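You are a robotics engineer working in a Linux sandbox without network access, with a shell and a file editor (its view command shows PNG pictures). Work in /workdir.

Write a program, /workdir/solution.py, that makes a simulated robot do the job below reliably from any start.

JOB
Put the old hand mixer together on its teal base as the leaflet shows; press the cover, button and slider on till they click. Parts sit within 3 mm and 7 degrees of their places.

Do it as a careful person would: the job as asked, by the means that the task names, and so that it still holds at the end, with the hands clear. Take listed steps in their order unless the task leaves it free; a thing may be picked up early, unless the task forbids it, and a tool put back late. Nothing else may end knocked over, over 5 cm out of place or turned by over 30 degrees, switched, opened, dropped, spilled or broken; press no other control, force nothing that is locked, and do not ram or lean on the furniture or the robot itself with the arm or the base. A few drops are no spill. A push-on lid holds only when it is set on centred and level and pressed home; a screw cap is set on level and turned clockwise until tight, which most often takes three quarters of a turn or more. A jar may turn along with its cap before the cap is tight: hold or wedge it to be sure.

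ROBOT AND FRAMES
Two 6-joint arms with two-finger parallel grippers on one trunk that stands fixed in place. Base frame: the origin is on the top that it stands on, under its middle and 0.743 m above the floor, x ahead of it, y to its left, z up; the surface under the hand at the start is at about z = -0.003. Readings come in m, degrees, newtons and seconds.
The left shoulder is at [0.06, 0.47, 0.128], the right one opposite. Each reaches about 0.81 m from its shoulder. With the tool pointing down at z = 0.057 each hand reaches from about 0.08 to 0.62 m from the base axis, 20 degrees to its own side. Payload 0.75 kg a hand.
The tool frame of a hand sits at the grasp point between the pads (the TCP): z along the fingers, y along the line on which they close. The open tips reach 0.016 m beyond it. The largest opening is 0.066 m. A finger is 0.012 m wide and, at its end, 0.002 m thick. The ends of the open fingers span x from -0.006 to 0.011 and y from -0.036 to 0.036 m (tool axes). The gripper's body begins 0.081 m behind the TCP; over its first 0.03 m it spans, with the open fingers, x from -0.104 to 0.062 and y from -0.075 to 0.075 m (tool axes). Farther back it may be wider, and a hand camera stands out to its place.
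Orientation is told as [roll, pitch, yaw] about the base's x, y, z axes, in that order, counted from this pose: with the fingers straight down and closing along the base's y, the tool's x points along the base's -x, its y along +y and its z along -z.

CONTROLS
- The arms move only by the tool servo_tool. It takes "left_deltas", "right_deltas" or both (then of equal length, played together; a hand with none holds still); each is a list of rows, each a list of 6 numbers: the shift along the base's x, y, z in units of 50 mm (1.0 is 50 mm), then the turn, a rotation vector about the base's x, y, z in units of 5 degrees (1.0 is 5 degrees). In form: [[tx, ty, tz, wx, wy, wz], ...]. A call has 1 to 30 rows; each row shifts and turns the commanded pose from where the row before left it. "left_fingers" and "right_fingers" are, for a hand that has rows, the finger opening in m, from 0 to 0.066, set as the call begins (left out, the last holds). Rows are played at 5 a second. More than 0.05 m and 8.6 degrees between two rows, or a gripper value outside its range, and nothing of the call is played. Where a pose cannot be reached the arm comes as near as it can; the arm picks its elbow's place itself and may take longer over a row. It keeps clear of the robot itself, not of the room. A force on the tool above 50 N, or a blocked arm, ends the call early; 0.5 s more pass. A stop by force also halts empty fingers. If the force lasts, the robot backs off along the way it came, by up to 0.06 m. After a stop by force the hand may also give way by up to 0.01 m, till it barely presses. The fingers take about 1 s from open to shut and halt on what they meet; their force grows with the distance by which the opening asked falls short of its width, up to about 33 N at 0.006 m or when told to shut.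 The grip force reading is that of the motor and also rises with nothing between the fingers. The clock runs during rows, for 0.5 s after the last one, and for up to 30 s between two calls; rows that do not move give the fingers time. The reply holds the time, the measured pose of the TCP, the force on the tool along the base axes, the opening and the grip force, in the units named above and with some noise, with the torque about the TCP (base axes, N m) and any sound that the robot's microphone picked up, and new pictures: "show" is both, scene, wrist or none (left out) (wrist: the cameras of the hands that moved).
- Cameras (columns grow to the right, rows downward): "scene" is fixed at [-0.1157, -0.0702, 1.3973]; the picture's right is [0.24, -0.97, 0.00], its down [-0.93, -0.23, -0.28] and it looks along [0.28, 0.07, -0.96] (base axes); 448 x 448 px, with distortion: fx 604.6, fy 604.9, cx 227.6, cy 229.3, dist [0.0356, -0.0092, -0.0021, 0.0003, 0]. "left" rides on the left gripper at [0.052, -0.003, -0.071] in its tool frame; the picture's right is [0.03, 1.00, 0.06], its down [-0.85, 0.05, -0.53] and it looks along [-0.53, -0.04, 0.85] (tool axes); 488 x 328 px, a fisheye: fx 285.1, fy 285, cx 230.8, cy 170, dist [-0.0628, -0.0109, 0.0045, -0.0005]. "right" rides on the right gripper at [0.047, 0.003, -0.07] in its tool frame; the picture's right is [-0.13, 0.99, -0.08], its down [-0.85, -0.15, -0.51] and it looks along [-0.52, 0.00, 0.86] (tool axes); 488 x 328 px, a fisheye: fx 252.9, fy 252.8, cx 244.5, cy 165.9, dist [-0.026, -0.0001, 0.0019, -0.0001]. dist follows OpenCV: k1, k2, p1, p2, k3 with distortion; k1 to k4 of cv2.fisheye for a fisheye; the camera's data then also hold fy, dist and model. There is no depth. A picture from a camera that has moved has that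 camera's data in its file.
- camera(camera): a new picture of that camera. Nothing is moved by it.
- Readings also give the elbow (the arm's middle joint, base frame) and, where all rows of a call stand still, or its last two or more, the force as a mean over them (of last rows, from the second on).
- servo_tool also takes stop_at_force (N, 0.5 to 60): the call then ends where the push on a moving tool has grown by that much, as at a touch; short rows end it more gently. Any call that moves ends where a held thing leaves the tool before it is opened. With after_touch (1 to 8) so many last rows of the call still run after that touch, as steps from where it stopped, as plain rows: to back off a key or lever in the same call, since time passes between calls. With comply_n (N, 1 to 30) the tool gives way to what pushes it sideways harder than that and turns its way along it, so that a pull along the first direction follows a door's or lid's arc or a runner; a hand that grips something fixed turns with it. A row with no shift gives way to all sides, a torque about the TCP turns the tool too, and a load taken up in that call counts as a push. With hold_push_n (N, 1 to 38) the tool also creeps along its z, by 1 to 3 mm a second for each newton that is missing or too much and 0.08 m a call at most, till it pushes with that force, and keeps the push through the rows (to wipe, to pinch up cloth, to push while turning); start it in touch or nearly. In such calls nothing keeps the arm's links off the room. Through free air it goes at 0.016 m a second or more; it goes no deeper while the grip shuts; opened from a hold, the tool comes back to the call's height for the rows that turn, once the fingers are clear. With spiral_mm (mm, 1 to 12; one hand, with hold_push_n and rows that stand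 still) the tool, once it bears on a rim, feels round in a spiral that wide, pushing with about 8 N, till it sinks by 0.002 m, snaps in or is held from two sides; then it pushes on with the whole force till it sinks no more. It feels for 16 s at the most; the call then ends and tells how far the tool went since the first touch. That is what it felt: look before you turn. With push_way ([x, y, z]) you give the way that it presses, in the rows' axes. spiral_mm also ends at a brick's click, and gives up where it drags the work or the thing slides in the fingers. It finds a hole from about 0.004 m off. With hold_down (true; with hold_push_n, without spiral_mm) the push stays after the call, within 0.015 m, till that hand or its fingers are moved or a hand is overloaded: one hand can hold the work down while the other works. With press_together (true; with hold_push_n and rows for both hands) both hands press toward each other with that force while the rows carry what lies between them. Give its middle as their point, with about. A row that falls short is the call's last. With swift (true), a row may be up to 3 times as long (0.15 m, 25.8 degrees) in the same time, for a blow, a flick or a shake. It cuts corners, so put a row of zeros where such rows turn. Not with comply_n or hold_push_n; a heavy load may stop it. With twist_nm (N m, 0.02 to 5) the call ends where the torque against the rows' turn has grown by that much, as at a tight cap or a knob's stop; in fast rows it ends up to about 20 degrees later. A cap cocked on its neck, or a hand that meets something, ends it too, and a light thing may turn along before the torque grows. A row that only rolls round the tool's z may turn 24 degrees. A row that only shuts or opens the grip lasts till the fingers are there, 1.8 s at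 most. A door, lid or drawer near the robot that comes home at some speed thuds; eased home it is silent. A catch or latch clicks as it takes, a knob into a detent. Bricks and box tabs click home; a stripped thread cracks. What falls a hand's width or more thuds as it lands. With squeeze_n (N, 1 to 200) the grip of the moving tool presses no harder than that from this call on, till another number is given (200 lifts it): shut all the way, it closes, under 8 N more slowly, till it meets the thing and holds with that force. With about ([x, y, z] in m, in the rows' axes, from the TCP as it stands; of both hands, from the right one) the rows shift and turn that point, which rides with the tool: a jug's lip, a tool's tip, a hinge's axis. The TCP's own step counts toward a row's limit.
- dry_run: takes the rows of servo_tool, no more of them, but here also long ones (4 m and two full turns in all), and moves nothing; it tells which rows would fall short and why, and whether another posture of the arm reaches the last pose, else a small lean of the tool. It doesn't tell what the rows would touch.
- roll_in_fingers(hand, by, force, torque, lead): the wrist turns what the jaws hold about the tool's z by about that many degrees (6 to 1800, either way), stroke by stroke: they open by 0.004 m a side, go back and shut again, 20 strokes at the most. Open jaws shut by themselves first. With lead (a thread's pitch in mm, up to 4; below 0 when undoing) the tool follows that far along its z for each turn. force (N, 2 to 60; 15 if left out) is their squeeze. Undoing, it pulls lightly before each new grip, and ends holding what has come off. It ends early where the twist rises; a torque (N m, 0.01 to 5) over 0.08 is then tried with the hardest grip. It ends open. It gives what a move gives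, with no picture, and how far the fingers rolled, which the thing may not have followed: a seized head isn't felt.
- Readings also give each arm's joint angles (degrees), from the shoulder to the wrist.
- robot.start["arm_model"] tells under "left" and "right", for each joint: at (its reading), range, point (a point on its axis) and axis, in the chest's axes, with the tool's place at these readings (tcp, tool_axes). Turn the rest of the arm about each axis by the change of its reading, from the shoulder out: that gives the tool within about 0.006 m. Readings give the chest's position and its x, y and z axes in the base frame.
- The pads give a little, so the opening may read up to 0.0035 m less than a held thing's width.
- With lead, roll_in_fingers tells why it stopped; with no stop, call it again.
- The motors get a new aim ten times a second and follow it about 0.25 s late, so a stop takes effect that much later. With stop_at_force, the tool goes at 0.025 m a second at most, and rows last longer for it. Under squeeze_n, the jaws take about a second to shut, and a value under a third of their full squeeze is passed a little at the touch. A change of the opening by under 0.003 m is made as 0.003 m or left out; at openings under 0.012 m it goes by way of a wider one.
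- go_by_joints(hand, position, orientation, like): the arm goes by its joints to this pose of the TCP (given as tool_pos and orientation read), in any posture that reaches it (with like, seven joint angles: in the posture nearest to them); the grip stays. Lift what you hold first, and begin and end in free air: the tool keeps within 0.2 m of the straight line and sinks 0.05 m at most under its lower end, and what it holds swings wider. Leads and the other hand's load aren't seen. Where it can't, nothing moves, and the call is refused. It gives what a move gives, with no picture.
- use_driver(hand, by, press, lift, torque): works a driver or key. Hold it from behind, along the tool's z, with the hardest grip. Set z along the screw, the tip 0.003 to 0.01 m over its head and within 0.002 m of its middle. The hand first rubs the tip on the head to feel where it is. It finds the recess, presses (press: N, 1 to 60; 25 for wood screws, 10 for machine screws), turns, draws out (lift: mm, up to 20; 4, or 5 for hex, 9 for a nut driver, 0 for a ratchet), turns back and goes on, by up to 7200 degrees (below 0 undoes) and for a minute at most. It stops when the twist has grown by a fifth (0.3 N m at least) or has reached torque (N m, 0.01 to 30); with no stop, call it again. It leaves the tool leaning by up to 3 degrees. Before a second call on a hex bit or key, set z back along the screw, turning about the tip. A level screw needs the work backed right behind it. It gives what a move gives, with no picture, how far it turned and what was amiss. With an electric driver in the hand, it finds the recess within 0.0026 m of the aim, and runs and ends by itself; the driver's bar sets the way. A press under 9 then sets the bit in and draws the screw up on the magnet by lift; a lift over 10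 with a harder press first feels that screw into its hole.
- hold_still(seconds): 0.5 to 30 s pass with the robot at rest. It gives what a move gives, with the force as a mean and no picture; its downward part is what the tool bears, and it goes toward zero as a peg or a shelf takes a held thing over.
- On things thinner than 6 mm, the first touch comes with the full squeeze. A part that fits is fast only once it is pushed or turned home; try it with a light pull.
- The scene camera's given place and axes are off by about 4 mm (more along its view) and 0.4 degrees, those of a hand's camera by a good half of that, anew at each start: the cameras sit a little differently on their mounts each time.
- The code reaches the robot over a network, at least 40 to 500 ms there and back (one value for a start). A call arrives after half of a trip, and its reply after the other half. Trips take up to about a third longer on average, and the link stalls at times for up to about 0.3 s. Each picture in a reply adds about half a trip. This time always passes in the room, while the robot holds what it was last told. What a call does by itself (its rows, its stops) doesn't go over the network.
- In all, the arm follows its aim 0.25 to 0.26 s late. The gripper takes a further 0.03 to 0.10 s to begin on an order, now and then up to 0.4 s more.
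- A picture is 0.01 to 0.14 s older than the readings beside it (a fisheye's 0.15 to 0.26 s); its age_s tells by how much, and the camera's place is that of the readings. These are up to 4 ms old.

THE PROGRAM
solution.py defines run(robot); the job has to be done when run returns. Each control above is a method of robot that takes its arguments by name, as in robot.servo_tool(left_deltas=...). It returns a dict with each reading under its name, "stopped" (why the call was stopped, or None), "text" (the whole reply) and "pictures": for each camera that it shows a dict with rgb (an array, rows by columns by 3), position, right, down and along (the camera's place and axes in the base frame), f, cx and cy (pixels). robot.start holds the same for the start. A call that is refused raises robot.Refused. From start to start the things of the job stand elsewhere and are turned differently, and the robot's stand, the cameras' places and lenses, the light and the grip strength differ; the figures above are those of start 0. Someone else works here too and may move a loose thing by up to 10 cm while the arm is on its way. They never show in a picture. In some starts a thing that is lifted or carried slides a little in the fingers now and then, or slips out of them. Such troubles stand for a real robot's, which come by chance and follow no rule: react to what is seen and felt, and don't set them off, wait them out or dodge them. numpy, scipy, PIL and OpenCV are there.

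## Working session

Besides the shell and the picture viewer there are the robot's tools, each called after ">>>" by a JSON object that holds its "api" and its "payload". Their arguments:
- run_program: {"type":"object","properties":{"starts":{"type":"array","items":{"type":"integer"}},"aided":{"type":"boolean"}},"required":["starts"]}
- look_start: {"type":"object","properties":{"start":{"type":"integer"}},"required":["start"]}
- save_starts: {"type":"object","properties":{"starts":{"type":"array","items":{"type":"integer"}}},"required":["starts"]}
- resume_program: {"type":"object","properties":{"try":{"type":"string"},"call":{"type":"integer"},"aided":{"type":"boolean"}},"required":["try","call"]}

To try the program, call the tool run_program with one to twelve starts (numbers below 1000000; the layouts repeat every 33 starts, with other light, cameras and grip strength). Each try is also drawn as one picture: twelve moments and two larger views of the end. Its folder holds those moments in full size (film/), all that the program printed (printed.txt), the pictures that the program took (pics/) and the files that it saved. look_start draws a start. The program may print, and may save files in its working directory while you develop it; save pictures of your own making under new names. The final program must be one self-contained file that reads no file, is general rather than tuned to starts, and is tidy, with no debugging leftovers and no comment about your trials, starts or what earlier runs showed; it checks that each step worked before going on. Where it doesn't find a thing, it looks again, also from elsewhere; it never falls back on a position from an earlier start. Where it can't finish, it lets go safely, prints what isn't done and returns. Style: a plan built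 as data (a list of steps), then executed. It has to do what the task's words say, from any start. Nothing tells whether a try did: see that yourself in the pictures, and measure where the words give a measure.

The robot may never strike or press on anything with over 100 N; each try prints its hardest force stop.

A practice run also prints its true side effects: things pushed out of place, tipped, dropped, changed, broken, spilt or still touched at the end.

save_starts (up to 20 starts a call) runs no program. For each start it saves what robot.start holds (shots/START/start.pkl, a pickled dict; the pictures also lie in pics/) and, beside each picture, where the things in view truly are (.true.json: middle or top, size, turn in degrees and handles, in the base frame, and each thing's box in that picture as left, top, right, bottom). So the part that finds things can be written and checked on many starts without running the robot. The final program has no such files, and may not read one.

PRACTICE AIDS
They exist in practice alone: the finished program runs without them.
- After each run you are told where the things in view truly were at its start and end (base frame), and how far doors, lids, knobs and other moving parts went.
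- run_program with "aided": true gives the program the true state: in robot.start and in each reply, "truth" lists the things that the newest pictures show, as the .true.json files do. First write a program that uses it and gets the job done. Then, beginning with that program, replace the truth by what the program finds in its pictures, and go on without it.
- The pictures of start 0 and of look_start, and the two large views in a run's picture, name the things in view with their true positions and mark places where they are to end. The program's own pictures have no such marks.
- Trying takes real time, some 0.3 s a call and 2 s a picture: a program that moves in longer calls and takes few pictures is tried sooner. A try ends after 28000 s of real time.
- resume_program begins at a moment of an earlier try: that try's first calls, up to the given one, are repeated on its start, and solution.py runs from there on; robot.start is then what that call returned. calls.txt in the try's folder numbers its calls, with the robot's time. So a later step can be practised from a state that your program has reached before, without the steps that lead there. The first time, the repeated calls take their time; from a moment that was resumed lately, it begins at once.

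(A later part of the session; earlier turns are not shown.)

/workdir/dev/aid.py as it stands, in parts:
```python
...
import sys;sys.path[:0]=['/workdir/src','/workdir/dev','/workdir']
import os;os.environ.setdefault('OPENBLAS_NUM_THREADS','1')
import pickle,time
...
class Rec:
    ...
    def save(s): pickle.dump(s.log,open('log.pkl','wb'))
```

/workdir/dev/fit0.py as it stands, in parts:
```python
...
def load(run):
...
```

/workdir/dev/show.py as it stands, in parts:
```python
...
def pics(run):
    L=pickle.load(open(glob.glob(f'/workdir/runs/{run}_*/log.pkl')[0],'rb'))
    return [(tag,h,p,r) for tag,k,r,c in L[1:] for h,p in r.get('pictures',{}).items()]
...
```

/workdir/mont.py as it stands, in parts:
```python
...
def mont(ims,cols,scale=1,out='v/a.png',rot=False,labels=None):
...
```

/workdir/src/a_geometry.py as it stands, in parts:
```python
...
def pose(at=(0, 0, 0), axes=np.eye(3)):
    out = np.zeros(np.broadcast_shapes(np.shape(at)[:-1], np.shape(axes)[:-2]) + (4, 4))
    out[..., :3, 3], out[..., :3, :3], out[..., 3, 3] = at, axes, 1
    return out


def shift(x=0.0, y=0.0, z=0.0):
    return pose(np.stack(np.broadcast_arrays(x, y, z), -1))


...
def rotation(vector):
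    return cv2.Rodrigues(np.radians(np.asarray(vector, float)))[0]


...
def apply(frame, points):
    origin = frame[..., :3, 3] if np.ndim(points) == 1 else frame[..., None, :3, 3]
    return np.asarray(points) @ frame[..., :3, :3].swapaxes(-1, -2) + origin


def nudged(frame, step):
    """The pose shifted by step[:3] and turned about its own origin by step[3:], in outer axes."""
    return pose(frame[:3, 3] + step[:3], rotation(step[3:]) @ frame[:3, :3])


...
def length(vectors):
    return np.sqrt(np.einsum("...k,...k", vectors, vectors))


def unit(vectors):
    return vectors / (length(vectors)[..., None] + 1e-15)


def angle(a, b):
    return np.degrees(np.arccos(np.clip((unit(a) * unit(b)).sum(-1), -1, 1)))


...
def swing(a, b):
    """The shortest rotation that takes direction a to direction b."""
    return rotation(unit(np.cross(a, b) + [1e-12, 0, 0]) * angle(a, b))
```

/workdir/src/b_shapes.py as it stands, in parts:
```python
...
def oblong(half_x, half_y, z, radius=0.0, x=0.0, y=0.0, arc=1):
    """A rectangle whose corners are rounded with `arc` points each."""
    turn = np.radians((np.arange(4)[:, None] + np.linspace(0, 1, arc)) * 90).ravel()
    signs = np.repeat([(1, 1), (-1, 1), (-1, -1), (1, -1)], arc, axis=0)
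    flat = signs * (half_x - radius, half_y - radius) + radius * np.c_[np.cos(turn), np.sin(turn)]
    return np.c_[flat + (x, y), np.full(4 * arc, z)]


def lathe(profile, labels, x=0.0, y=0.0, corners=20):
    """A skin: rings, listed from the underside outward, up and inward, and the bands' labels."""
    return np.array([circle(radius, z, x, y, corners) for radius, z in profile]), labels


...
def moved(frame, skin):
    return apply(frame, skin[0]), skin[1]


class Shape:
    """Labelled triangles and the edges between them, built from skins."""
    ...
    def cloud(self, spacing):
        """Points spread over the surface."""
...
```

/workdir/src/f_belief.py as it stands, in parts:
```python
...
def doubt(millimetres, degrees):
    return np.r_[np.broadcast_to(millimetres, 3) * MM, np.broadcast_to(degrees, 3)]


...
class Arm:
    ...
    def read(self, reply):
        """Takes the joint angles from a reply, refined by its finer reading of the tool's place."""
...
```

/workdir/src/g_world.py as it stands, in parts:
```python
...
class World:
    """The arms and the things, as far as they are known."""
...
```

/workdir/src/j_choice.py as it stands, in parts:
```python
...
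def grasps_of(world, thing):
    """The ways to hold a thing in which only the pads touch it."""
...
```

View /workdir/v/a.png

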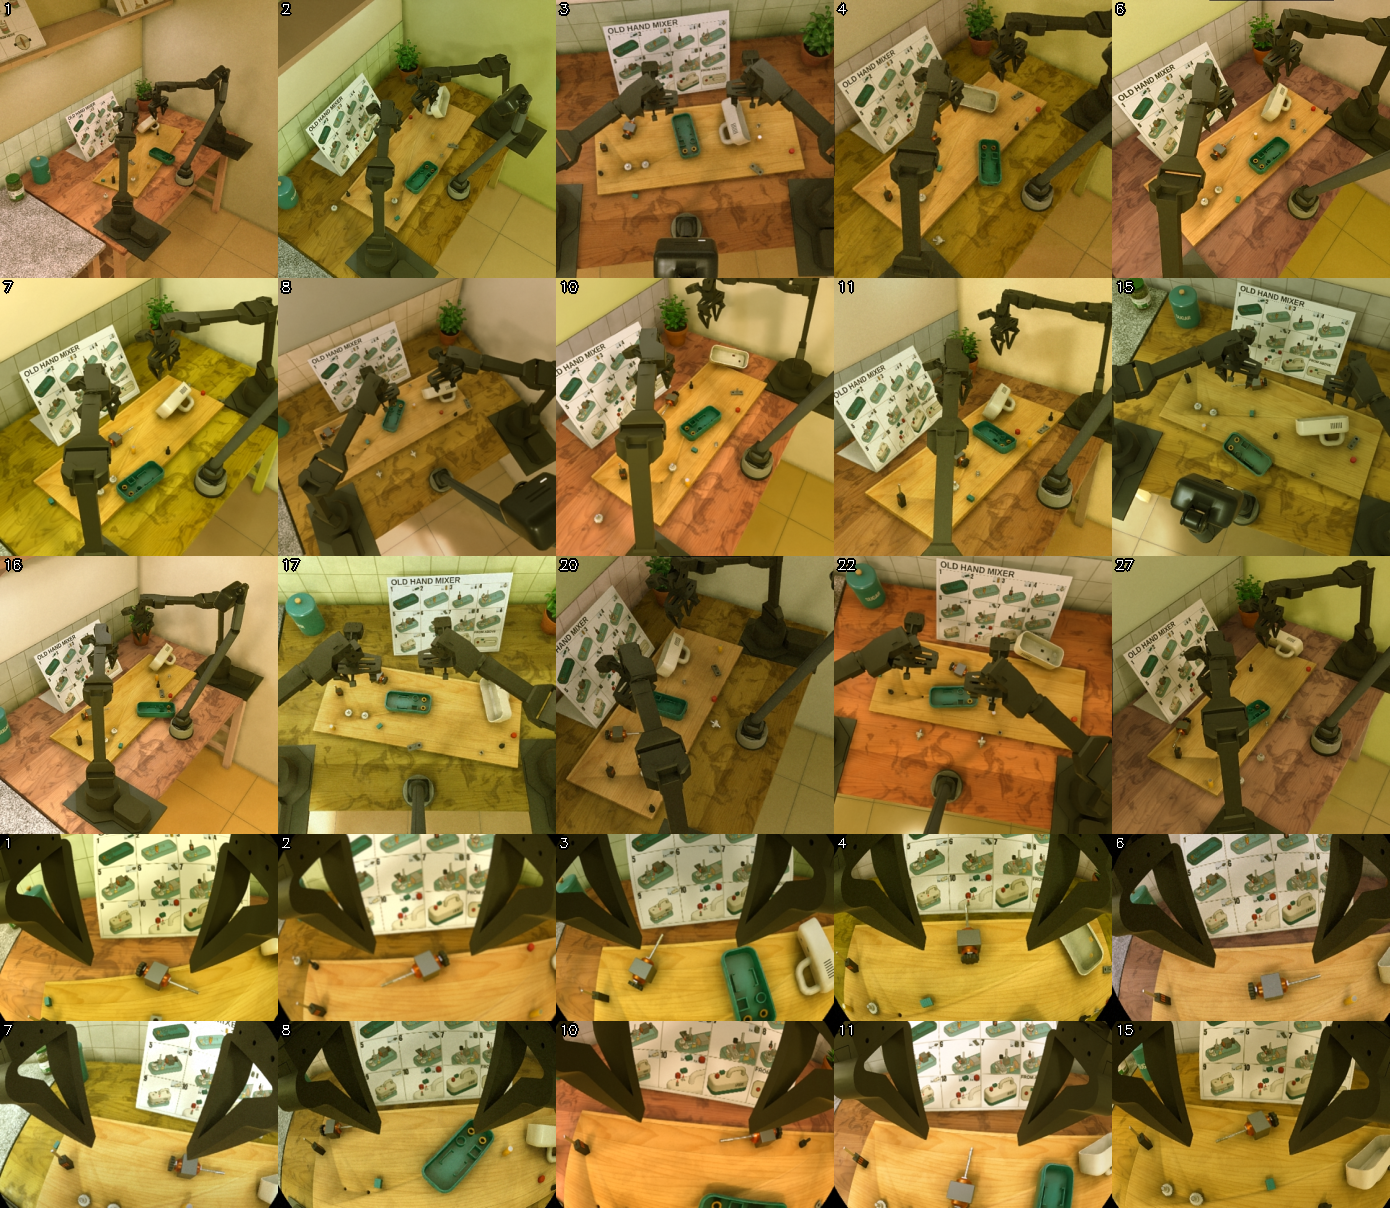

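View /workdir/v/a.png

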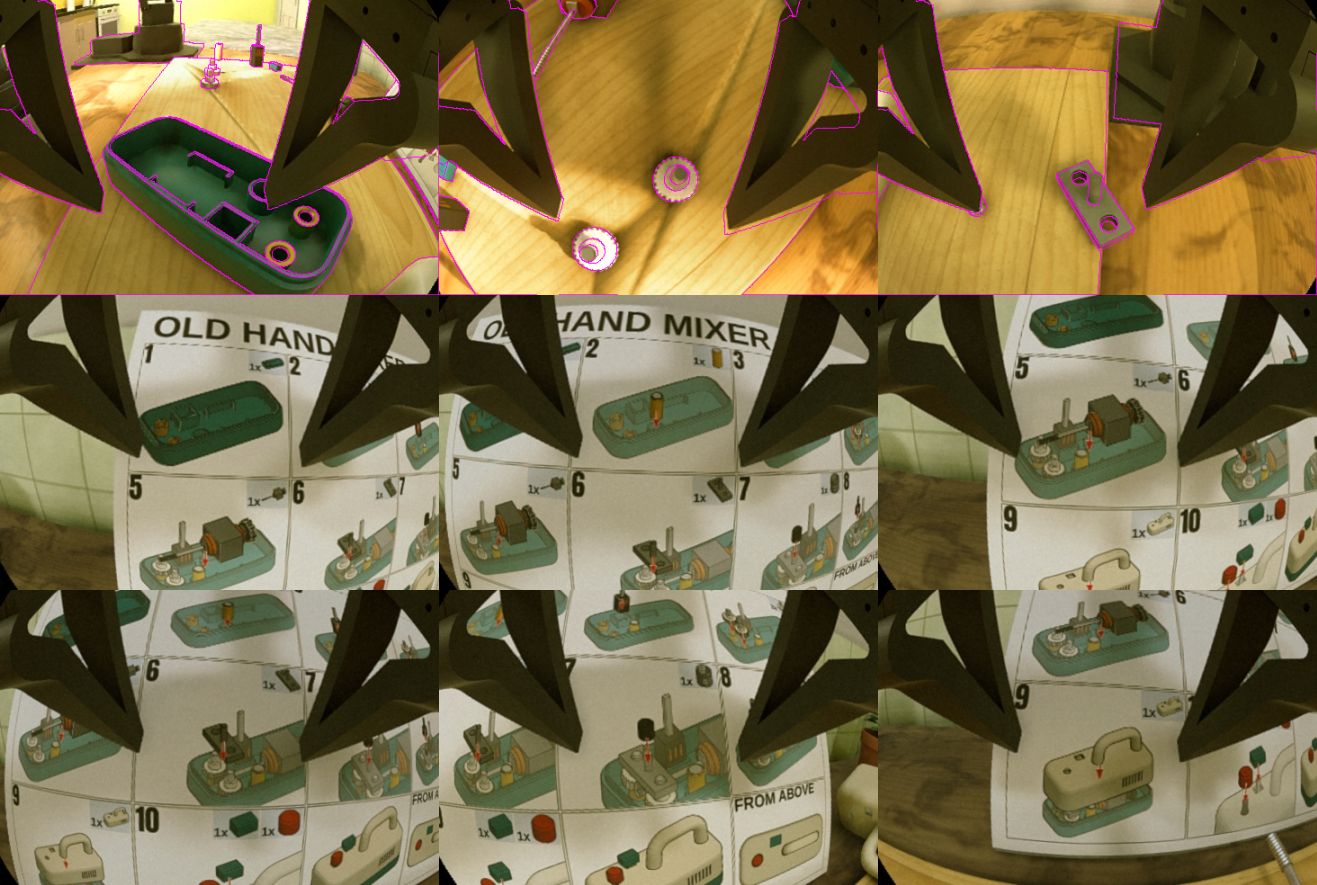

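```bash
mkdir -p /workdir/data && cd /workdir && cat > dev/synth.py <<'E'
"""dev: synthetic training crops. usage: synth.py seed count"""
from raster import *
from j_choice import *
import glob,json
cv2.setNumThreads(1);F=np.float32;N=144
R=np.random.default_rng(int(sys.argv[1]) if __name__=='__main__' else 0);u=R.uniform;lu=lambda a,b,n=None:np.exp(u(np.log(a),np.log(b),n))
def pick(l): return l[R.integers(len(l))]
# ---- detailed looks
def cog(r0,r1,n,z0,z1,label,duty=.42):
    t=np.radians((np.arange(n)[:,None]+[0,.08,duty,duty+.08]).ravel()*360/n);r=np.tile([r0,r1,r1,r0],n);ring=lambda k,z:np.c_[k*r*np.cos(t),k*r*np.sin(t),0*t+z]
    return np.array([ring(0,z0),ring(1,z0),ring(1,z1),ring(0,z1)]),label
axle=shift(z=18)@ry(90);tt=np.radians(np.arange(-90,271,60))
def rounded(prof,label,r): return np.array([oblong(a,b,z,min(r,a*.2),arc=3) for a,b,z in prof]),label
LOOK=dict(
 gear=Shape(lathe([(0,0),(3.2,0),(4,.8),(4,15)],SPINDLE),cog(11.3,13.5,22,15,23,WHEEL),lathe([(7,23),(7,30.6),(6.6,31),(4.1,31),(4.1,41.2),(3.3,42),(0,42)],[HUB]*3+[PIN]*3)),
 spring=Shape(*[moved(shift(z=z)@rx(0 if i in(0,5) else 6),lathe([(5.75+.75*np.cos(t),.75*np.sin(t)) for t in tt],WIRE,corners=14)) for i,z in enumerate((.75,2.6,5.5,8.5,11.4,13.25))]),
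 motor=Shape(rounded([(0,0,0),(16.5,21.5,0),(17,22,.5),(17,22,35.5),(16.5,21.5,36),(0,0,36)],STACK,1),
   moved(axle,lathe([(0,-94)]+[(2.8 if i%2 else 2.1,z) for i,z in enumerate(np.linspace(-94,-68.5,21))]+[(2,-28),(10,-28),(15,-23.5),(15,-17)],[SHAFT]*22+[COIL]*3,corners=14)),
   moved(axle,lathe([(15,17),(15,23.5),(10,28),(2,28),(2,33.3),(12,33.3),(12,39),(4,39),(4,41),(0,41)],[COIL]*3+[SHAFT]+[FAN]*5,corners=14)),moved(axle,cog(4,17,10,33.4,41,FAN,.3))),
 switch=Shape(rounded([(0,0,0),(10,9,0),(10,9,43.3),(9.5,8.5,43.8),(2.8,2,43.8),(2.8,2,88),(0,0,88)],[BLOCK]*4+[LEVER]*2,1),*[box(1.7,.2,23.4,33.6,CONTACTS,x,-9) for x in(-5.5,0,5.5)]),
 slider=Shape(rounded([(0,0,10),(3.6,2.4,10),(3.6,2.4,0),(10.6,6.8,0),(11,7.2,.5),(11,7.2,12.5),(10.4,6.6,13.1),(0,0,13.1)],SLIDE,1.5),*[box(.6,6,13,14,SLIDE,x) for x in(-7,-3.5,0,3.5,7)]),
 button=Shape(lathe([(0,10),(4.5,10),(4.5,0),(10,0),(10,13.5),(8.7,14.8),(5,15.1),(0,15.2)],KNOB,corners=28)))
TABLE,POTL,TIN,LEAF=40,41,42,43
teal=(.035,.25,.2);steel=(.62,.6,.55);dark=(.045,.04,.03)
MAT={ROBOT:((.04,.035,.022),0,.5),HOLE:((.03,.03,.02),0,0),BRASS:((.62,.42,.07),.3,1),CAN:((.85,.5,.05),0,1),CAN_TOP:((.7,.68,.65),.8,1),LEVER:((.38,.36,.28),.3,.7),CONTACTS:((.6,.15,.03),.3,1),COIL:((.75,.17,.025),.7,1),FAN:((.07,.06,.04),0,1),POTL:((.5,.13,.04),0,.2),TIN:((.04,.27,.27),0,1),LEAF:((.06,.18,.02),0,.5),PINE:((.78,.55,.17),0,.3),CARD:((.8,.8,.78),0,.2),TABLE:((.4,.25,.08),0,.4),ROOM:((.7,.5,.17),0,.2)}
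GROUPS=[((SHELL,TRAY,RIM,SLIDE,SLIDE_TOP),(teal,0,1)),((BLOCK,BLOCK_TOP),((.06,.05,.035),0,.8)),((WHEEL,HUB),((.76,.73,.66),0,.7)),((PIN,SPINDLE,SHAFT,WIRE,BORE),(steel,.85,1)),((STACK,STACK_TOP),((.27,.27,.21),.5,1)),((PLATE,PLATE_SIDE,POST),((.31,.32,.24),.2,.7)),((CUP,CUP_TOP,STEM),(dark,0,.6)),((HOOD,LINING,HANDLE,BRIM),((.8,.76,.55),0,1)),((KNOB,KNOB_TOP),((.55,.04,.022),0,1))]+[((k,),v) for k,v in MAT.items()]
SEAT=[('capacitor',(-26,-21,4),14),('switch',(-26,21,4),18),('gear',(-60,17.5,4),14),('gear',(-60,-17.5,4),14),('motor',(22,0,4),12),('bridge',(-60,0,35),11),('spring',(-60,0,43),24),('plunger',(-60,0,57),10),('cover',(0,0,26),20),('button',(-60,0,85),10),('slider',(-26,21,82),10)]
TAB=Shape(box(430,750,-40,0,TABLE,330,0));POTS=[Shape(lathe([(0,0),(45,0),(62,100),(66,100),(66,115),(0,110)],POTL)),Shape(lathe([(0,0),(55,0),(55,130),(57,130),(57,145),(30,155),(0,156)],TIN))];DOT=Shape(lathe([(4.7,0),(4.7,.1),(0,.1)],HOLE))
def textures():
    try: return pickle.load(open('/workdir/data/tex.pkl','rb'))
    except FileNotFoundError: pass
    from show import pics
    P=pics('005');t=[(p['rgb'][:,166:336]/255.)**2.2 for _,h,p,r in P[:5]+P[6:10]];leaf=np.hstack([x/np.percentile(x,85,axis=(0,1)) for x in t]).astype(F);room=[]
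    for f in glob.glob('/workdir/shots/*/pics/*scene.png'):
        im=cv2.imread(f)[...,::-1];j=json.load(open(f[:-3]+'true.json'));j=j['things'] if isinstance(j,dict) else j;m=cv2.blur((im.max(2)<62).astype(F),(5,5))>.8
        for t in j:
            if t['name'] in NAMES: a,b,c,d=np.clip(t['box'],0,448).astype(int);m[max(b-5,0):d+5,max(a-5,0):c+5]=1
        for _ in range(150):
            k=R.integers(48,110);x,y=R.integers(0,448-k,2)
            if m[y:y+k,x:x+k].mean()<.01 and R.random()<im[y:y+k,x:x+k].std((0,1)).mean()/40: room.append(im[y:y+k,x:x+k].copy())
    pickle.dump((leaf,room),open('/workdir/data/tex.pkl','wb'));return leaf,room
LEAFT,ROOMS=textures()
def noise(n,s): x=cv2.GaussianBlur(R.normal(size=(n,n)).astype(F),(0,0),s,borderType=cv2.BORDER_REFLECT);return x/x.std()
NZ=noise(256,2)
def nz(x,y): return cv2.remap(NZ,(x+u(0,256)).astype(F),(y+u(0,256)).astype(F),cv2.INTER_LINEAR,borderMode=cv2.BORDER_REFLECT)
W0=World(pickle.load(open('/workdir/shots/0/start.pkl','rb')));W0.scale.value[:]=1;GR={p.kind:grasps_of(W0,p) for p in W0.parts};MOUNT=W0.arms['left'].camera.value
def rest(k,upright=.6):
    K=KINDS[k];d=UP if R.random()<upright else np.array(pick(K.rests),float);f=rz(u(0,360))@pose(axes=swing(d+(R.normal(0,.15,3) if R.random()<.1 else 0),UP));return shift(z=-apply(f,K.shape.points)[:,2].min())@f
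def hand(T,op,whole=True):
    b=[(FINGERS[s],T@shift(y=s*op/2)) for s in(1,-1)]
    if whole: b+=[(LINKS[-1],T),(CAMERA,T@MOUNT),(LINKS[5],T@ry(-90)@shift(-HAND)),(LINKS[3],T@shift(z=-HAND)@rz(u(0,360))@ry(u(0,60)))]
    return b
def aim(at,d,el): return pose(at)@rz(u(0,360))@ry(90+el)@shift(z=-d)@rz(u(0,360))
def scene():
    B=shift(.32,0,0)@rz(u(-102,-79));fixed=[(KINDS['board'].shape,B),(TAB,shift(z=-.018)),(KINDS['leaflet'].shape,shift(u(.56,.65),u(-.1,.1),-.018)@rz(u(-100,-80)))]
    fixed+=[(POTS[i],shift(u(.5,.65),s*u(.4,.55),-.018)) for i,s in enumerate((-1,1))]+[(MAST,shift(z=-.018))]+[(LINKS[0],shift(.06,s*.47,.11)) for s in(1,-1)]
    base=shift(u(.18,.38),u(-.1,.15))@rz(u(0,360));n=pick([0,0,0,1,1,2,3,4,4,5,5,6,6,7,7,8,8,9,9,10,10,11]);things=[['base',base]];used=[(base[:3,3],.085)]
    for i,(k,at,dp) in enumerate(SEAT):
        if i<n:
            f=base@pose(np.array(at)*MM)@rz(pick(KINDS[k].turns))
            if i==n-1 and R.random()<.15: f=f@shift(*u(-4,4,2)*MM,u(0,dp)*MM)@pose(axes=rotation(R.normal(0,3 if k in('cover','motor') else 12,3)))
        elif i==n and n<8 and k!='motor' and R.random()<.08: f=base@shift(u(-.07,.07),u(-.02,.02),.004)@rest(k,.1)
        else:
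            r=KINDS[k].shape.radius
            for _ in range(30):
                c=np.array([u(.1,.52),R.normal(0,.2),0])
                if all(length(c-a)>r+b for a,b in used): break
            used.append((c,r));on=(abs(apply(inv(B),c)[:2])<(.39+r/2,.155+r/2)).all();f=pose(c-UP*.018*(not on))@rest(k,.3 if k in('cover','gear') else .6)
            if k=='gear' and on and f[2,2]>.99 and R.random()<.7: f=shift(z=-.014)@f
        things.append([k,f])
    fixed+=[(DOT,B@shift(u(-.3,.3),u(-.14,.14))) for _ in range(5)]
    mode=R.random();i=min(n,10);t=things[i+1];sh=KINDS[t[0]].shape;robot=[];fo=u(250,290)
    def grasp(t,lean):
        for _ in range(200):
            g=pick(GR[t[0]]);T=t[1]@pick(g.frames)
            if angle(T[:3,2],-UP)<lean*u(.3,1): break
        return T,g.width
    mount=nudged(MOUNT,R.normal(0,1,6)*doubt(3,2))@rz(R.normal(0,5))
    if mode<.5:
        if mode<.38: t[1]=base@pose((np.array(SEAT[i][1])+[*R.normal(0,2,2),u(0,SEAT[i][2]+14)])*MM)@rz(pick(KINDS[t[0]].turns))@pose(axes=rotation(R.normal(0,2,3)));T,wd=grasp(t,45)
        else: t[1]=shift(u(.2,.4),u(-.2,.2),u(.1,.2)+sh.radius/2)@pose(axes=Rotation.random(random_state=R).as_matrix());T,wd=grasp(t,150)
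        robot=hand(T,wd-MM);target=apply(t[1],sh.middle*u(0,1)) if sh.radius<.05 else apply(t[1],pick(sh.cloud(.01)))
        if R.random()<.4: cam=T@mount;target=apply(T,np.array([u(-.03,0),u(-.015,.015),.03]));robot=robot[:2]
        else: cam=aim(target,u(.1,.24),u(8,70) if mode<.38 else u(-20,80))
    else:
        t=pick(things+things[:1]*2);sh=KINDS[t[0]].shape;target=apply(t[1],sh.middle if sh.radius<.04 else pick(sh.cloud(.01)))
        if mode<.68:
            T,wd=grasp(t,60);T=T@shift(*R.normal(0,.002,2),-u(0,.07));cam=T@mount;robot=hand(T,min(wd+u(.005,.04),.066),False)
        elif mode<.94: cam=aim(target,lu(.13,.5),u(15,90))
        else: target=np.array([u(.4,.7),u(-.6,.6),u(0,.15)]);cam=pose(target)@rz(u(-70,70))@ry(90+u(0,70))@shift(z=-lu(.15,.5))@rz(u(0,360))
    if len(robot)!=2 and R.random()<.5: robot+=hand(cam@ry(u(-28,28))@rx(u(-20,15))@inv(mount),.066,False)
    d=apply(inv(cam),target);cam=cam@pose(axes=swing(UP,d))@pose(axes=rotation([*R.normal(0,4.5,2),0]))@rz(u(0,360))
    return fixed,things,robot,cam,fo,target,length(d)
def render():
    fixed,things,robot,cam,fo,target,dist=scene();E=inv(cam);A=(rz(u(0,180))[:2,:2]);A=A@np.diag([fo,fo*lu(1,1.2)])@A.T
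    K=np.eye(3);K[:2,:2]=A;K[:2,2]=(N-1)/2;K2=K*[[2],[2],[1]];K2[:2,2]=N-.5
    def seen(s,f): m=apply(E@f,s.middle);return length(m)<s.radius*1.05 or angle(m,UP)<23+np.degrees(np.arcsin(s.radius/length(m)))
    simple=fixed+robot+[(KINDS[k].shape,f) for k,f in things];fine=fixed+robot+[(LOOK.get(k,KINDS[k].shape),f) for k,f in things]
    T,lab,_=soup([(s,E@f) for s,f in simple if seen(s,f)]);label=lab[raster(T,K,N,N)[0]];label[label>39]=0
    vis=[(s,f) for s,f in fine if seen(s,f)];T,lab,body=soup([(s,E@f) for s,f in vis]);tri,z=raster(T,K2,2*N,2*N);m=lab[tri];z=np.minimum(z,2)
    nt=np.concatenate([s.normals@f[:3,:3].T for s,f in vis]+[[UP]]).astype(F);n=nt[tri];nb=cv2.GaussianBlur(n,(0,0),u(.4,1.3));n=np.where(((n*nb).sum(2)>.9)[...,None],nb,n).reshape(-1,3)
    g=np.stack([*np.meshgrid(np.arange(2*N,dtype=F),np.arange(2*N,dtype=F)),np.ones((2*N,2*N),F)],-1).reshape(-1,3)@(cam[:3,:3]@np.linalg.inv(K2)).T.astype(F)
    P=g*z.reshape(-1,1)+cam[:3,3].astype(F);v=g/length(g)[:,None];X,Y,Z=(P.T*1000).reshape(3,2*N,2*N)
    tab=np.zeros((44,5),F)
    for ls,(c,me,gl) in GROUPS: tab[list(ls)]=[*(np.array(c)*lu(.78,1.28)*lu(.88,1.14,3)),np.clip(me*u(.5,1.2),0,1),gl*u(.3,1.5)]
    tab[TABLE,:3]=np.array([lu(.9,2.6),1,lu(.08,.8)])*lu(.08,.36);tab[ROOM,:3]=tab[PINE,:3];tab[ROBOT,:3]*=lu(.7,1.6);tab[HOLE,:3]*=lu(.5,5)
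    mat=tab[m];al=mat[...,:3].copy();wp=nz(X/25,Y/60);fine_=min(1,.15/dist)
    if (m==PINE).any(): al*=np.where(m==PINE,1+u(.01,.07)*fine_*nz(X*u(1,3)+wp*8,Y/20)+u(.01,.06)*nz(X/3+wp*2,Y/30)-u(0,.25)*np.maximum(nz((X+Y*u(-1,1))/6,Y/90)-1,0),1)[...,None]
    if (m==TABLE).any(): al*=np.where(m==TABLE,(1+u(.03,.14)*fine_*nz(X*u(1,3)+wp*12,Y/10)+u(.03,.15)*nz(X/8,Y/50))*(1-u(.1,.5)*np.clip(2*(nz(X/5,Y/8)+.4*nz(X,Y/2))-1.8,0,1)),1)[...,None]
    if (m==CARD).any(): k=u(2,3.2);al=np.where((m==CARD)[...,None],al*cv2.remap(LEAFT,(Y*k+u(0,2000)).astype(F),(Z*k*1.13+u(0,600)).astype(F),cv2.INTER_LINEAR,borderMode=cv2.BORDER_REFLECT)**u(.9,1.4),al)
    al=al.reshape(-1,3);mat=mat.reshape(-1,5);h=np.flatnonzero(m==HOOD)
    if len(h): x,y,zz=(apply(inv(things[9][1]),P[h])/MM).T;al[h[(abs(x-43)<18)&(abs(zz-24)<10)&(abs(y)>38)&((x-25)%5.5<2.9)]]=np.array(dark)*u(.6,2)
    roi=dist*.45+.03;casters=[(s,f) for s,f in fixed[:1]+robot+[(LOOK[k] if k=='spring' and R.random()<.6 else KINDS[k].shape,f) for k,f in things] if length(apply(f,s.middle)-target)<roi+s.radius+.03] or fixed[:1];TS=soup(casters)[0]
    Pn=P+n*F(roi/70);jit=R.normal(0,1,(2,len(P)+64)).astype(F)
    def lit(L,res,soft):
        C=inv(pose(target+L*3,swing(UP,-L)));f=res/2/roi*3;zm=raster(apply(C,TS.reshape(-1,3)).reshape(-1,3,3),np.array([[f,0,res/2],[0,f,res/2],[0,0,1]]),res,res)[1];zm[[0,-1]]=10;zm[:,[0,-1]]=10
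        q=C[:3,:3].astype(F)@Pn.T+C[:3,3:].astype(F);o=R.integers(64);ij=np.clip(q[:2]*(F(f)/q[2])+F(res/2+.5)+jit[:,o:o+len(P)]*F(soft),0,res-1).astype(np.int32)
        return zm.ravel()[ij[1]*res+ij[0]]>q[2]-F(roi/res*(3+3*soft))
    nv=-(n*v).sum(1);r=v+2*nv[:,None]*n;D=[];S=[];Cs=[];ao=0;az=u(0,360)
    for k in range(8):
        sun=k==7
        if sun and R.random()>.3: break
        el=u(15,50) if sun else u(55,90) if k<2 else u(15,55);L=(rz(az+k*72+u(-30,30))@ry(-el))[:3,0];vv=lit(L,200 if sun else 96,.5 if sun else 1.).astype(F)
        if sun: s=lu(15,50);vv*=np.clip((nz(X/s+Z/s*L[0],Y/s/u(1,4))+u(-.3,1))*u(2,10),0,1).ravel()
        else: ao=ao+vv/7
        L=L.astype(F);D.append(np.maximum(n@L,0)*vv);sh=lu(6,80);S.append(np.exp((r@L-1)*F(sh))*F(sh/6+1)*vv)
        Cs.append(lu(.85,1.18,3)*(lu(.8,5)*np.array([1,1,lu(1,2.4)]) if sun else lu(.08,.6)*np.array([1,1,lu(.9,1.5)]) if k<2 else lu(.03,.25)*np.array([1,1,lu(.6,1.1)])))
    Cs=np.array(Cs,F);tot=Cs[:2].sum(0)*.93+Cs[2:7].sum(0)*.55;Cs/=tot.mean();D=np.array(D).T@Cs;S=np.array(S).T@Cs;pine=tab[PINE,:3]
    D+=((1-n[:,2])*.5*(.35+ao))[:,None]*pine*F(u(.4,1.1))+(al*F(u(.15,.55))+F(u(0,.06)))*(1.1-ao)[:,None]
    S+=np.clip(.5-3*r[:,2],0,1)[:,None]*pine*((.3+ao)*F(u(.5,1.2)))[:,None]+(F(u(.05,.4))*ao)[:,None];me=mat[:,3:4]
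    im=al*(D*(1-me)+S*me)+S*(mat[:,4]*(.025+.3*(1-np.clip(nv,0,1))**5))[:,None];im=im.reshape(2*N,2*N,3)
    cast=np.array([lu(.92,1.4),1,lu(.28,.9)],F);im*=cast*F(lu(.3,1.15))
    if (tri<0).any(): bg=cv2.resize(np.rot90(pick(ROOMS),R.integers(4)),(2*N,2*N));im=np.where((tri<0)[...,None],(bg/F(255))**2.2*F(lu(.6,2.5)),im)
    im=cv2.resize(np.clip(im,0,1.6).astype(F),(N,N),interpolation=cv2.INTER_AREA);im=np.minimum(im,1)**F(1/2.2);im=cv2.GaussianBlur(im,(0,0),u(.4,.95));im+=F(u(0,.7))*(im-cv2.GaussianBlur(im,(0,0),1.5))
    y=im.mean(2,keepdims=True);im=y+cv2.GaussianBlur(im-y,(0,0),u(.3,1.2))*F(u(.9,1.2));im=(im-.5)*u(1,1.18)+.5
    return np.clip(im*255+.5,0,255).astype(np.uint8),label
if __name__=='__main__':
    n=int(sys.argv[2]);out=np.lib.format.open_memmap(f'/workdir/data/syn{sys.argv[1]}.npy','w+',np.uint8,(n,N,N,4));t0=time.time()
    for i in range(n): out[i]=np.dstack(render())
    print((time.time()-t0)/n,len(ROOMS))
    if n<100:
        from mont import mont
        mont([o[...,2::-1] for o in out]+[PAL[o[...,3]] for o in out[-9:]],9,1.05)
E
python3 dev/synth.py 0 54
```

```text
Traceback (most recent call last):
  File "/workdir/dev/synth.py", line 42, in <module>
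    LEAFT,ROOMS=textures()
                ~~~~~~~~^^
  File "/workdir/dev/synth.py", line 37, in textures
    if t['name'] in NAMES: a,b,c,d=np.clip(t['box'],0,448).astype(int);m[max(b-5,0):d+5,max(a-5,0):c+5]=1
                                           ~^^^^^^^
KeyError: 'box'
```

View /workdir/v/a.png

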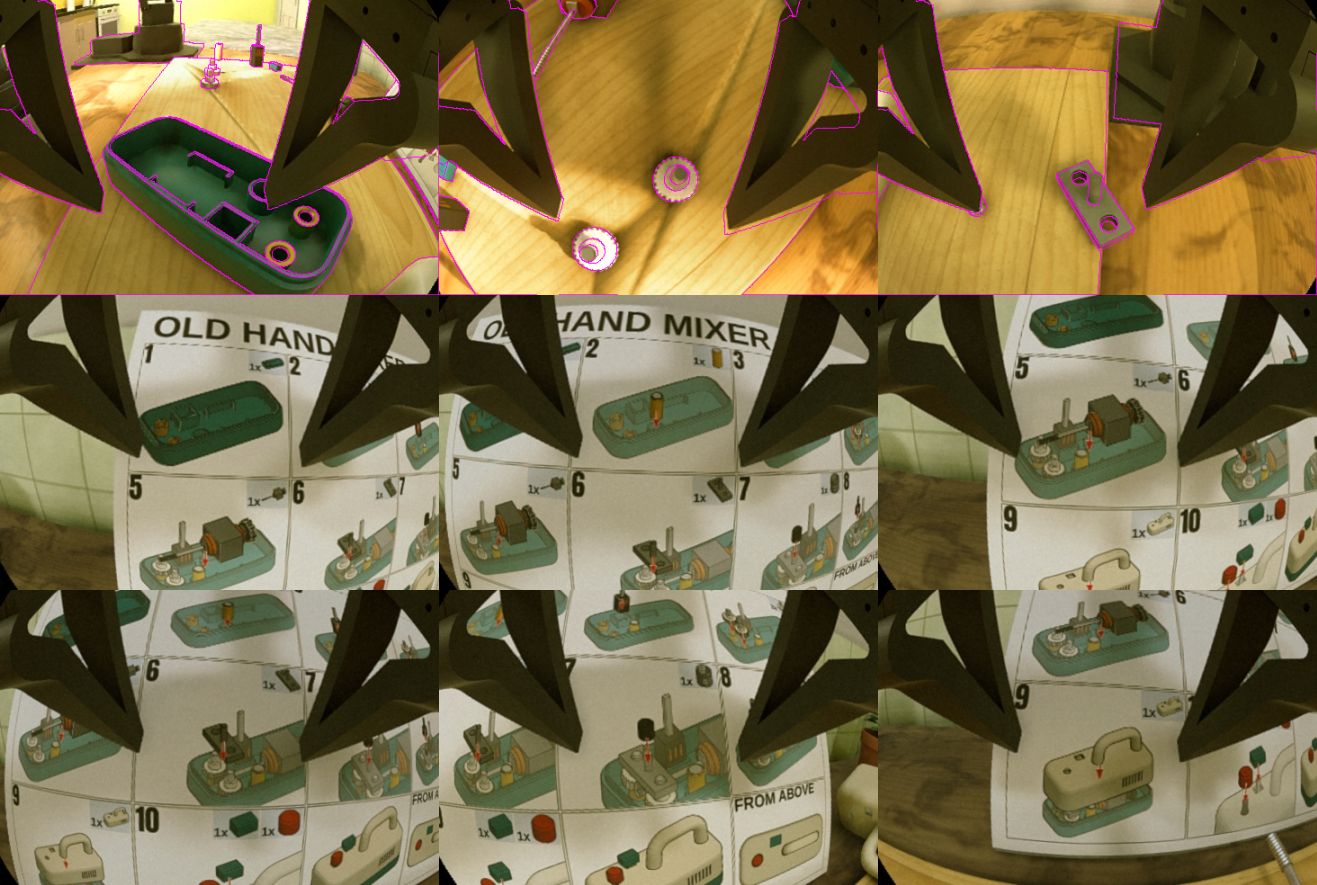

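```bash
cd /workdir && head -c 330 shots/1/pics/000_scene.true.json | tr -d ' \n'; K=$(python3 -c "
import json;j=json.load(open('shots/1/pics/000_scene.true.json'));j=j['things'] if isinstance(j,dict) else j;print([k for k in j[0] if 'box' in k or 'pix' in k][0])"); sed -i "s/t\['box'\]/t['$K']/" dev/synth.py; python3 dev/synth.py 0 54
```

```text
{"time_s":0.0,"things":[{"name":"mixerbase","centre":[0.211,-0.071,0.03],"size":[0.167,0.074,0.029],"yaw":-2.0,"tilt":0,"foot_top_z":[0.016,0.044],"box":[240,237,282,266]},{"name":"mixermotor","centre":[0.415,0.059,0.033],"size":[0.125,0.041,0.034],"yaw":63.0,"tilt":0,"foot_top_z":[0.016Traceback (most recent call last):
  File "/workdir/dev/synth.py", line 42, in <module>
    LEAFT,ROOMS=textures()
                ~~~~~~~~^^
  File "/workdir/dev/synth.py", line 37, in textures
    if t['name'] in NAMES: a,b,c,d=np.clip(t['box'],0,448).astype(int);m[max(b-5,0):d+5,max(a-5,0):c+5]=1
                                           ~^^^^^^^
KeyError: 'box'
```

```bash
cd /workdir && sed -i "s/t\['box'\]/t.get('box',[0,0,448,448])/" dev/synth.py; python3 dev/synth.py 0 54
```

```text
0.05671939584943983 103
```

View /workdir/v/a.png

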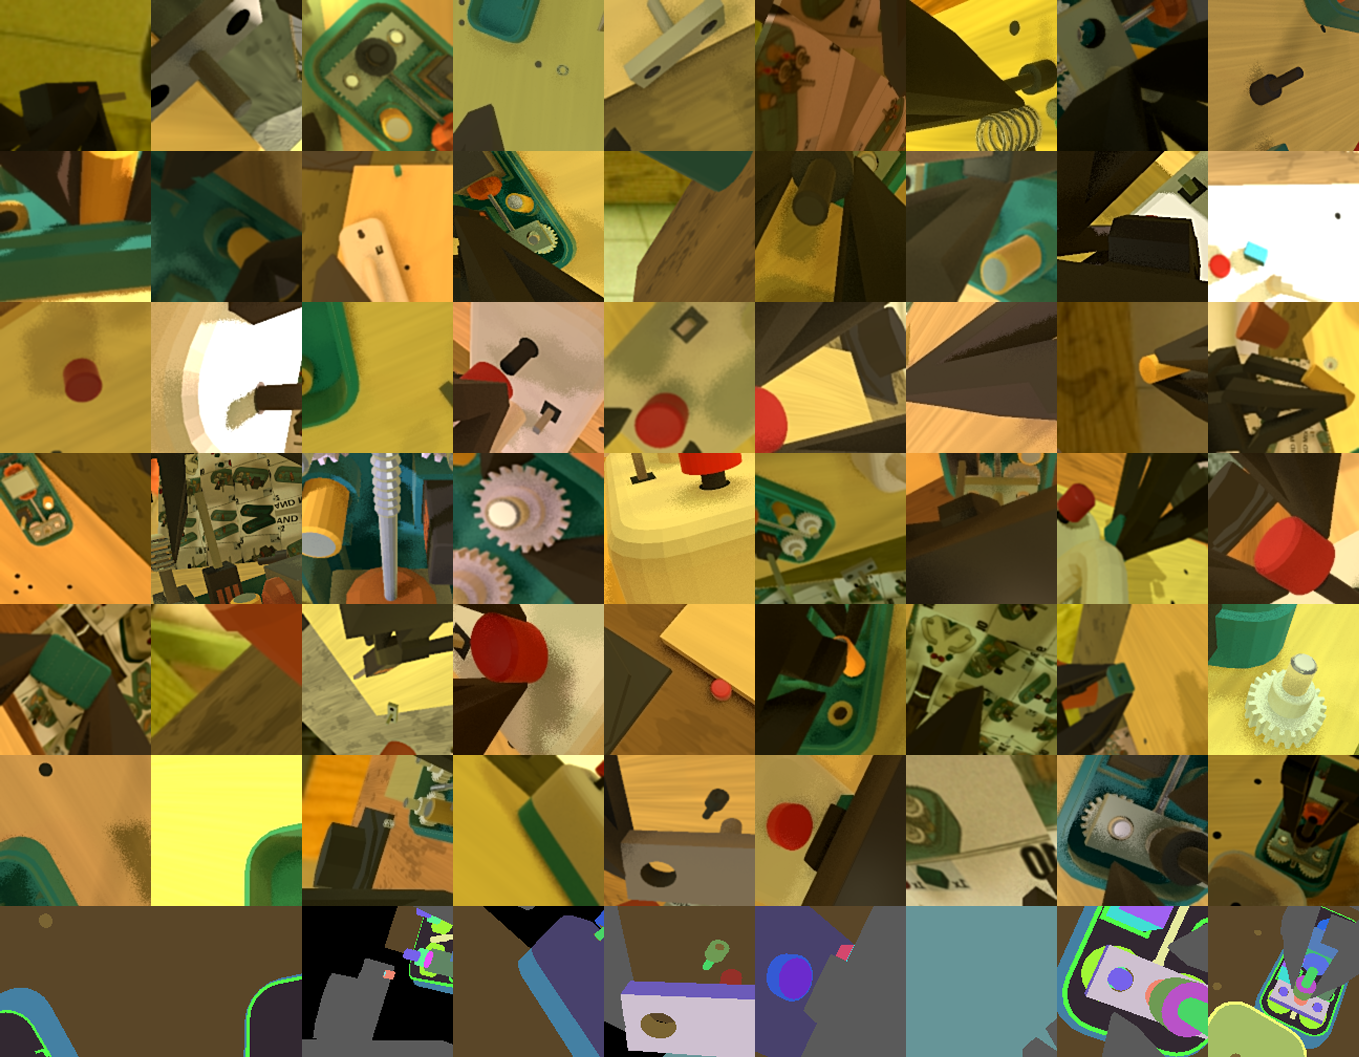

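```bash
cd /workdir && python3 - <<'E'
p='dev/synth.py';s=open(p).read()
s=s.replace("t.get('box',[0,0,448,448])","t.get('box',[0,0,0,0])").replace("range(150):\n            k=R","range(400):\n            k=R")
s=s.replace("        if sun: s=lu(15,50)","        vv=cv2.GaussianBlur(vv.reshape(2*N,-1),(0,0),1.3).ravel()\n        if sun: s=lu(15,50)")
s=s.replace("im*=cast*F(lu(.3,1.15))","im*=cast*F(lu(.33,1.15));im/=max(1,float(im[::4,::4,1].mean())/u(.5,1))")
s=s.replace("label[label>39]=0\n","label[label>39]=0\n    if (label==ROBOT).mean()>u(.45,.9) or (np.isin(label,(0,1,2,3,CARD)).all() and R.random()<.3): return render()\n")
s=s.replace("nb=cv2.GaussianBlur(n,(0,0),u(.4,1.3));","hd=((m==HOOD)|(m==HANDLE))[...,None];n=np.where(hd&((n*(nb:=unit(cv2.GaussianBlur(n*hd,(0,0),min(8,.6/dist))).astype(F))).sum(2)>.93)[...,None],nb,n) if hd.any() else n;nb=cv2.GaussianBlur(n,(0,0),u(.4,1.3));")
open(p,'w').write(s)
E
rm data/tex.pkl; python3 dev/synth.py 0 20 && rm data/syn0.npy
cat > dev/train.py <<'E'
"""dev: trains the segmentation net. usage: train.py out steps lr [init] [real share]"""
import os;os.environ['OPENBLAS_NUM_THREADS']='1';os.environ['MALLOC_TRIM_THRESHOLD_']='500000000'
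import sys,glob,time,pickle,ctypes,numpy as np,cv2,multiprocessing as mp
from scipy.linalg.blas import sgemm
libc=ctypes.CDLL('libc.so.6');libc.mallopt(-1,500000000);libc.mallopt(-3,30000000)
cv2.setNumThreads(1);F=np.float32;NL=40
CH=(24,40,56,64);DEP=(1,2,1,2)
SH=[]
for l,c in enumerate(CH): SH+=[(9,12,c) if l==0 else (1,4*CH[l-1],c)]+[(9,c,c)]*DEP[l]
for l in(2,1,0): SH+=[(1,CH[l+1],CH[l]),(9,CH[l],CH[l])]
SH+=[(1,CH[0],48),(1,48,NL)]
NP=sum(k*a*b+b for k,a,b in SH)
def views(v):
    o=0;out=[]
    for k,a,b in SH: out.append((v[o:o+k*a*b].reshape(k,a,b),v[o+k*a*b:o+k*a*b+b]));o+=k*a*b+b
    return out
def fold(x): h,w,c=x.shape;return x.reshape(h//2,2,w//2,2*c).swapaxes(1,2).reshape(h//2,w//2,4*c)
def unfold(x): h,w,c=x.shape;return x.reshape(h,w,2,c//2).swapaxes(1,2).reshape(2*h,2*w,c//4)
def pad(x):
    h,w,c=x.shape;p=np.empty((h+3,w+1,c),F);p[0]=0;p[-2:]=0;p[:,0]=0;p[1:-2,1:]=x;return p.reshape(-1,c)
def cf(x,L):
    W,b=L;h,w,c=x.shape
    if len(W)==1: y=x.reshape(-1,c)@W[0];y+=b;return y.reshape(h,w,-1),x
    p=pad(x);n=h*(w+1);y=np.empty((n,len(b)),F);y[:]=b
    for k in range(9): o=k//3*(w+1)+k%3;sgemm(1,W[k].T,p[o:o+n].T,1,y.T,overwrite_c=1)
    return y.reshape(h,w+1,-1)[:,:w],p
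def cb(g,p,L,G,need=True):
    W,b=L;h,w,c=g.shape
    if len(W)==1:
        g=g.reshape(-1,c);G[0][0]+=p.reshape(h*w,-1).T@g;G[1][:]+=np.ones(h*w,F)@g;return (g@W[0].T).reshape(h,w,-1)
    q=pad(g);n=h*(w+1);gc=q[w+2:w+2+n];G[1][:]+=np.ones(n,F)@gc;d=np.zeros((n,W.shape[1]),F)
    for k in range(9):
        o=k//3*(w+1)+k%3;sgemm(1,gc.T,p[o:o+n].T,1,G[0][k].T,trans_b=1,overwrite_c=1)
        if need: sgemm(1,W[8-k].T,q[o:o+n].T,1,d.T,trans_a=1,overwrite_c=1)
    return d.reshape(h,w+1,-1)[:,:w]
def prep(rgb): return ((np.log(rgb+F(12))-F(4.3))/F(.7)).astype(F)
def forward(P,x):
    tape=[];it=iter(range(len(P)));skips=[]
    def op(x,res):
        i=next(it);y,p=cf(x,P[i]);y=np.maximum(y+x if res else y,0);tape.append(('c',i,p,y,res));return y
    for l in range(4):
        tape.append(('f',l));x=op(fold(x),0)
        for _ in range(DEP[l]): x=op(x,1)
        skips.append(x)
    for l in(2,1,0):
        i=next(it);y,p=cf(x,P[i]);h,w,c=y.shape;x=(skips[l].reshape(h,2,w,2,c)+y[:,None,:,None]).reshape(2*h,2*w,c);tape.append(('u',i,p,l));x=op(x,1)
    x=op(x,0);i=next(it);y,p=cf(x,P[i]);tape.append(('h',i,p));return y,tape
def backward(P,G,g,tape):
    sk={}
    for t in tape[:0:-1]:
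        if t[0]=='h': g=cb(g,t[2],P[t[1]],G[t[1]])
        elif t[0]=='c':
            g=g*(t[3]>0);d=cb(g,t[2],P[t[1]],G[t[1]],t[1]>0);g=d+g if t[4] else d
        elif t[0]=='u': sk[t[3]]=g;g=g[::2]+g[1::2];g=cb(g[:,::2]+g[:,1::2],t[2],P[t[1]],G[t[1]])
        else: g=unfold(g)+sk[t[1]-1]
ONES=np.ones(NL,F)
def softmax(y):
    y=y.reshape(-1,NL);e=np.exp(np.clip(y,-25,60));e*=(1/(e@ONES))[:,None];return np.maximum(e,F(1e-8),out=e)
def predict(P,rgb):
    h,w=rgb.shape[:2];y=forward(P,np.pad(prep(rgb),((0,-h%16),(0,-w%16),(0,0)),'edge'))[0];return softmax(y).reshape(y.shape)[:h//2,:w//2]
K4=np.array([1,3,3,1],F)/8;BG=(0,1,2,30)
def target(lab):
    cnt=np.bincount(lab.ravel(),minlength=256);ls=np.flatnonzero(cnt)
    t=np.array([cv2.sepFilter2D((lab==l).view(np.uint8),cv2.CV_32F,K4,K4,anchor=(1,1),borderType=cv2.BORDER_REPLICATE)[::2,::2] for l in ls]);ok=1
    if ls[-1]==255: ok=t[-1]<.1;t=t[:-1]/np.maximum(1-t[-1],.1);ls=ls[:-1]
    if not len(ls): return ls,None,None
    cw=np.where(np.isin(ls,BG),.15,np.clip((400/cnt[ls])**.35,.35,2)).astype(F);w=cv2.dilate(np.tensordot(cw,t,1),np.ones((3,3)))*(1+3*(1-(t*t).sum(0)))*ok
    return ls,t.reshape(len(ls),-1).T,w.ravel().astype(F)
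def augment(R,o,real):
    if R.random()<.5: o=o[::-1]
    if R.random()<.5: o=o[:,::-1]
    if R.random()<.5: o=o.swapaxes(0,1)
    im=np.ascontiguousarray(o[...,:3]);s=1 if real else .5
    lut=(np.arange(256)[:,None]/255)**np.exp(R.normal(0,.1*s))*np.exp(R.normal(0,.13*s)+R.normal(0,1,3)*[.04,.03,.08]*s)*255+R.normal(0,3*s)
    im=cv2.LUT(im,lut.astype(F)[None])
    if R.random()<.3*s: im=cv2.GaussianBlur(im,(0,0),R.uniform(.4,.8))
    n=R.standard_normal(im.shape,F)*F(R.uniform(0,.7))+R.standard_normal(im.shape[:2]+(1,),F);im+=cv2.GaussianBlur(n,(3,3),R.uniform(.3,.8))*F(R.uniform(0,2.5 if real else 4.5))
    return np.clip(im,0,255),np.ascontiguousarray(o[...,3])
def real_crop(R,f):
    o=cv2.imread(f,-1);lab=o[...,3];n=R.choice([144,144,176,224]);h,w=lab.shape;ls=[l for l in np.unique(lab[::2,::2]) if l not in BG+(255,3)]
    if ls and R.random()<.75:
        i=R.choice(np.flatnonzero(lab==R.choice(ls)));y,x=np.array(divmod(i,w))+R.integers(-45,46,2)
    else: y,x=R.integers(h),R.integers(w)
    y,x=np.clip(y-n//2,0,h-n),np.clip(x-n//2,0,w-n);return o[y:y+n,x:x+n]
def ns(G):
    X=G/(np.linalg.norm(G)+1e-12);tr=X.shape[0]>X.shape[1];X=X.T if tr else X
    for _ in range(5): A=X@X.T;X=F(3.4445)*X+(F(-4.775)*A+F(2.0315)*A@A)@X
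    return X.T if tr else X
def work(rank,v,gs,bar,out,steps,lr,share):
    R=np.random.default_rng([rank,int(time.time())]);v=np.frombuffer(v,F);gs=np.frombuffer(gs,F).reshape(2,-1);P=views(v);G=views(gs[rank]);G0,G1=views(gs[0]),views(gs[1]);M=views(np.zeros(NP,F));V=views(np.zeros(NP,F))
    syn=[(open(f,'rb',0),np.load(f,'r')) for f in glob.glob('/workdir/data/syn*.npy')];real=[glob.glob(d+'/*.png') for d in glob.glob('/workdir/data/real/*')];real=[r for r in real if r];pr=np.array([len(r)**.7 for r in real]);acc=np.zeros((2,2));t0=time.time()
    for step in range(1,steps+1):
        gs[rank]=0
        for _ in range(6):
            re=R.random()<share
            if re: r=real[R.choice(len(real),p=pr/pr.sum())];o=real_crop(R,r[R.integers(len(r))])
            else: f,a=syn[R.integers(len(syn))];o=np.frombuffer(os.pread(f.fileno(),144*144*4,a.offset+int(R.integers(len(a)))*144*144*4),np.uint8).reshape(144,144,4)
            im,lab=augment(R,o,re);ls,t,w=target(lab)
            if t is None: continue
            y,tape=forward(P,prep(im));p=softmax(y);q=p[:,ls];acc[int(re)]+=(w@(t*np.log((t+1e-8)/q)).sum(1),w.sum())
            p[:,ls]=q-t;p*=w[:,None];p+=y.reshape(-1,NL)*F(2e-6);backward(P,G,p.reshape(y.shape),tape)
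        bar.wait();k=lr*min(step/100,1,1.6*(1-step/steps)+.01)
        for i in range(rank,len(P),2):
            for j in(0,1):
                g=G0[i][j]+G1[i][j];m=M[i][j];m*=.93;m+=g
                if j==0 and 0<i<len(P)-1:
                    x=(g+F(.93)*m).reshape(-1,g.shape[-1]);P[i][j][:]*=1-k*.03;P[i][j][:]-=k*ns(x).reshape(g.shape)
                else:
                    s=V[i][j];s*=.99;s+=.01*g*g;P[i][j][:]-=k*.3*.07*m/(np.sqrt(s/(1-.99**step))+1e-6)
        bar.wait()
        if rank==0 and (step%1000==0 or step in(50,steps)):
            print(step,(acc[:,0]/(acc[:,1]+1e-9)).round(3),round(time.time()-t0),flush=True);acc*=0;np.save(out,v)
if __name__=='__main__':
    a=sys.argv;v=mp.RawArray('f',NP);gs=mp.RawArray('f',2*NP);x=np.frombuffer(v,F);R=np.random.default_rng(0);print(NP)
    if len(a)>4: x[:]=np.load(a[4])
    else:
        for W,b in views(x): k,i,o=W.shape;W[:]=R.normal(0,(.4 if k==9 and i==o else 1.1)/np.sqrt(k*i),W.shape)
    bar=mp.Barrier(2);ps=[mp.Process(target=work,args=(r,v,gs,bar,a[1],int(a[2]),float(a[3]),float(a[5]) if len(a)>5 else 0)) for r in(0,1)]
    [p.start() for p in ps];[p.join() for p in ps]
E
(python3 dev/synth.py 1 9000 & python3 dev/synth.py 2 9000; wait)
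```

```text
0.06400121450424194 680
0.05924260425567627 680
0.06005066696802775 680
```

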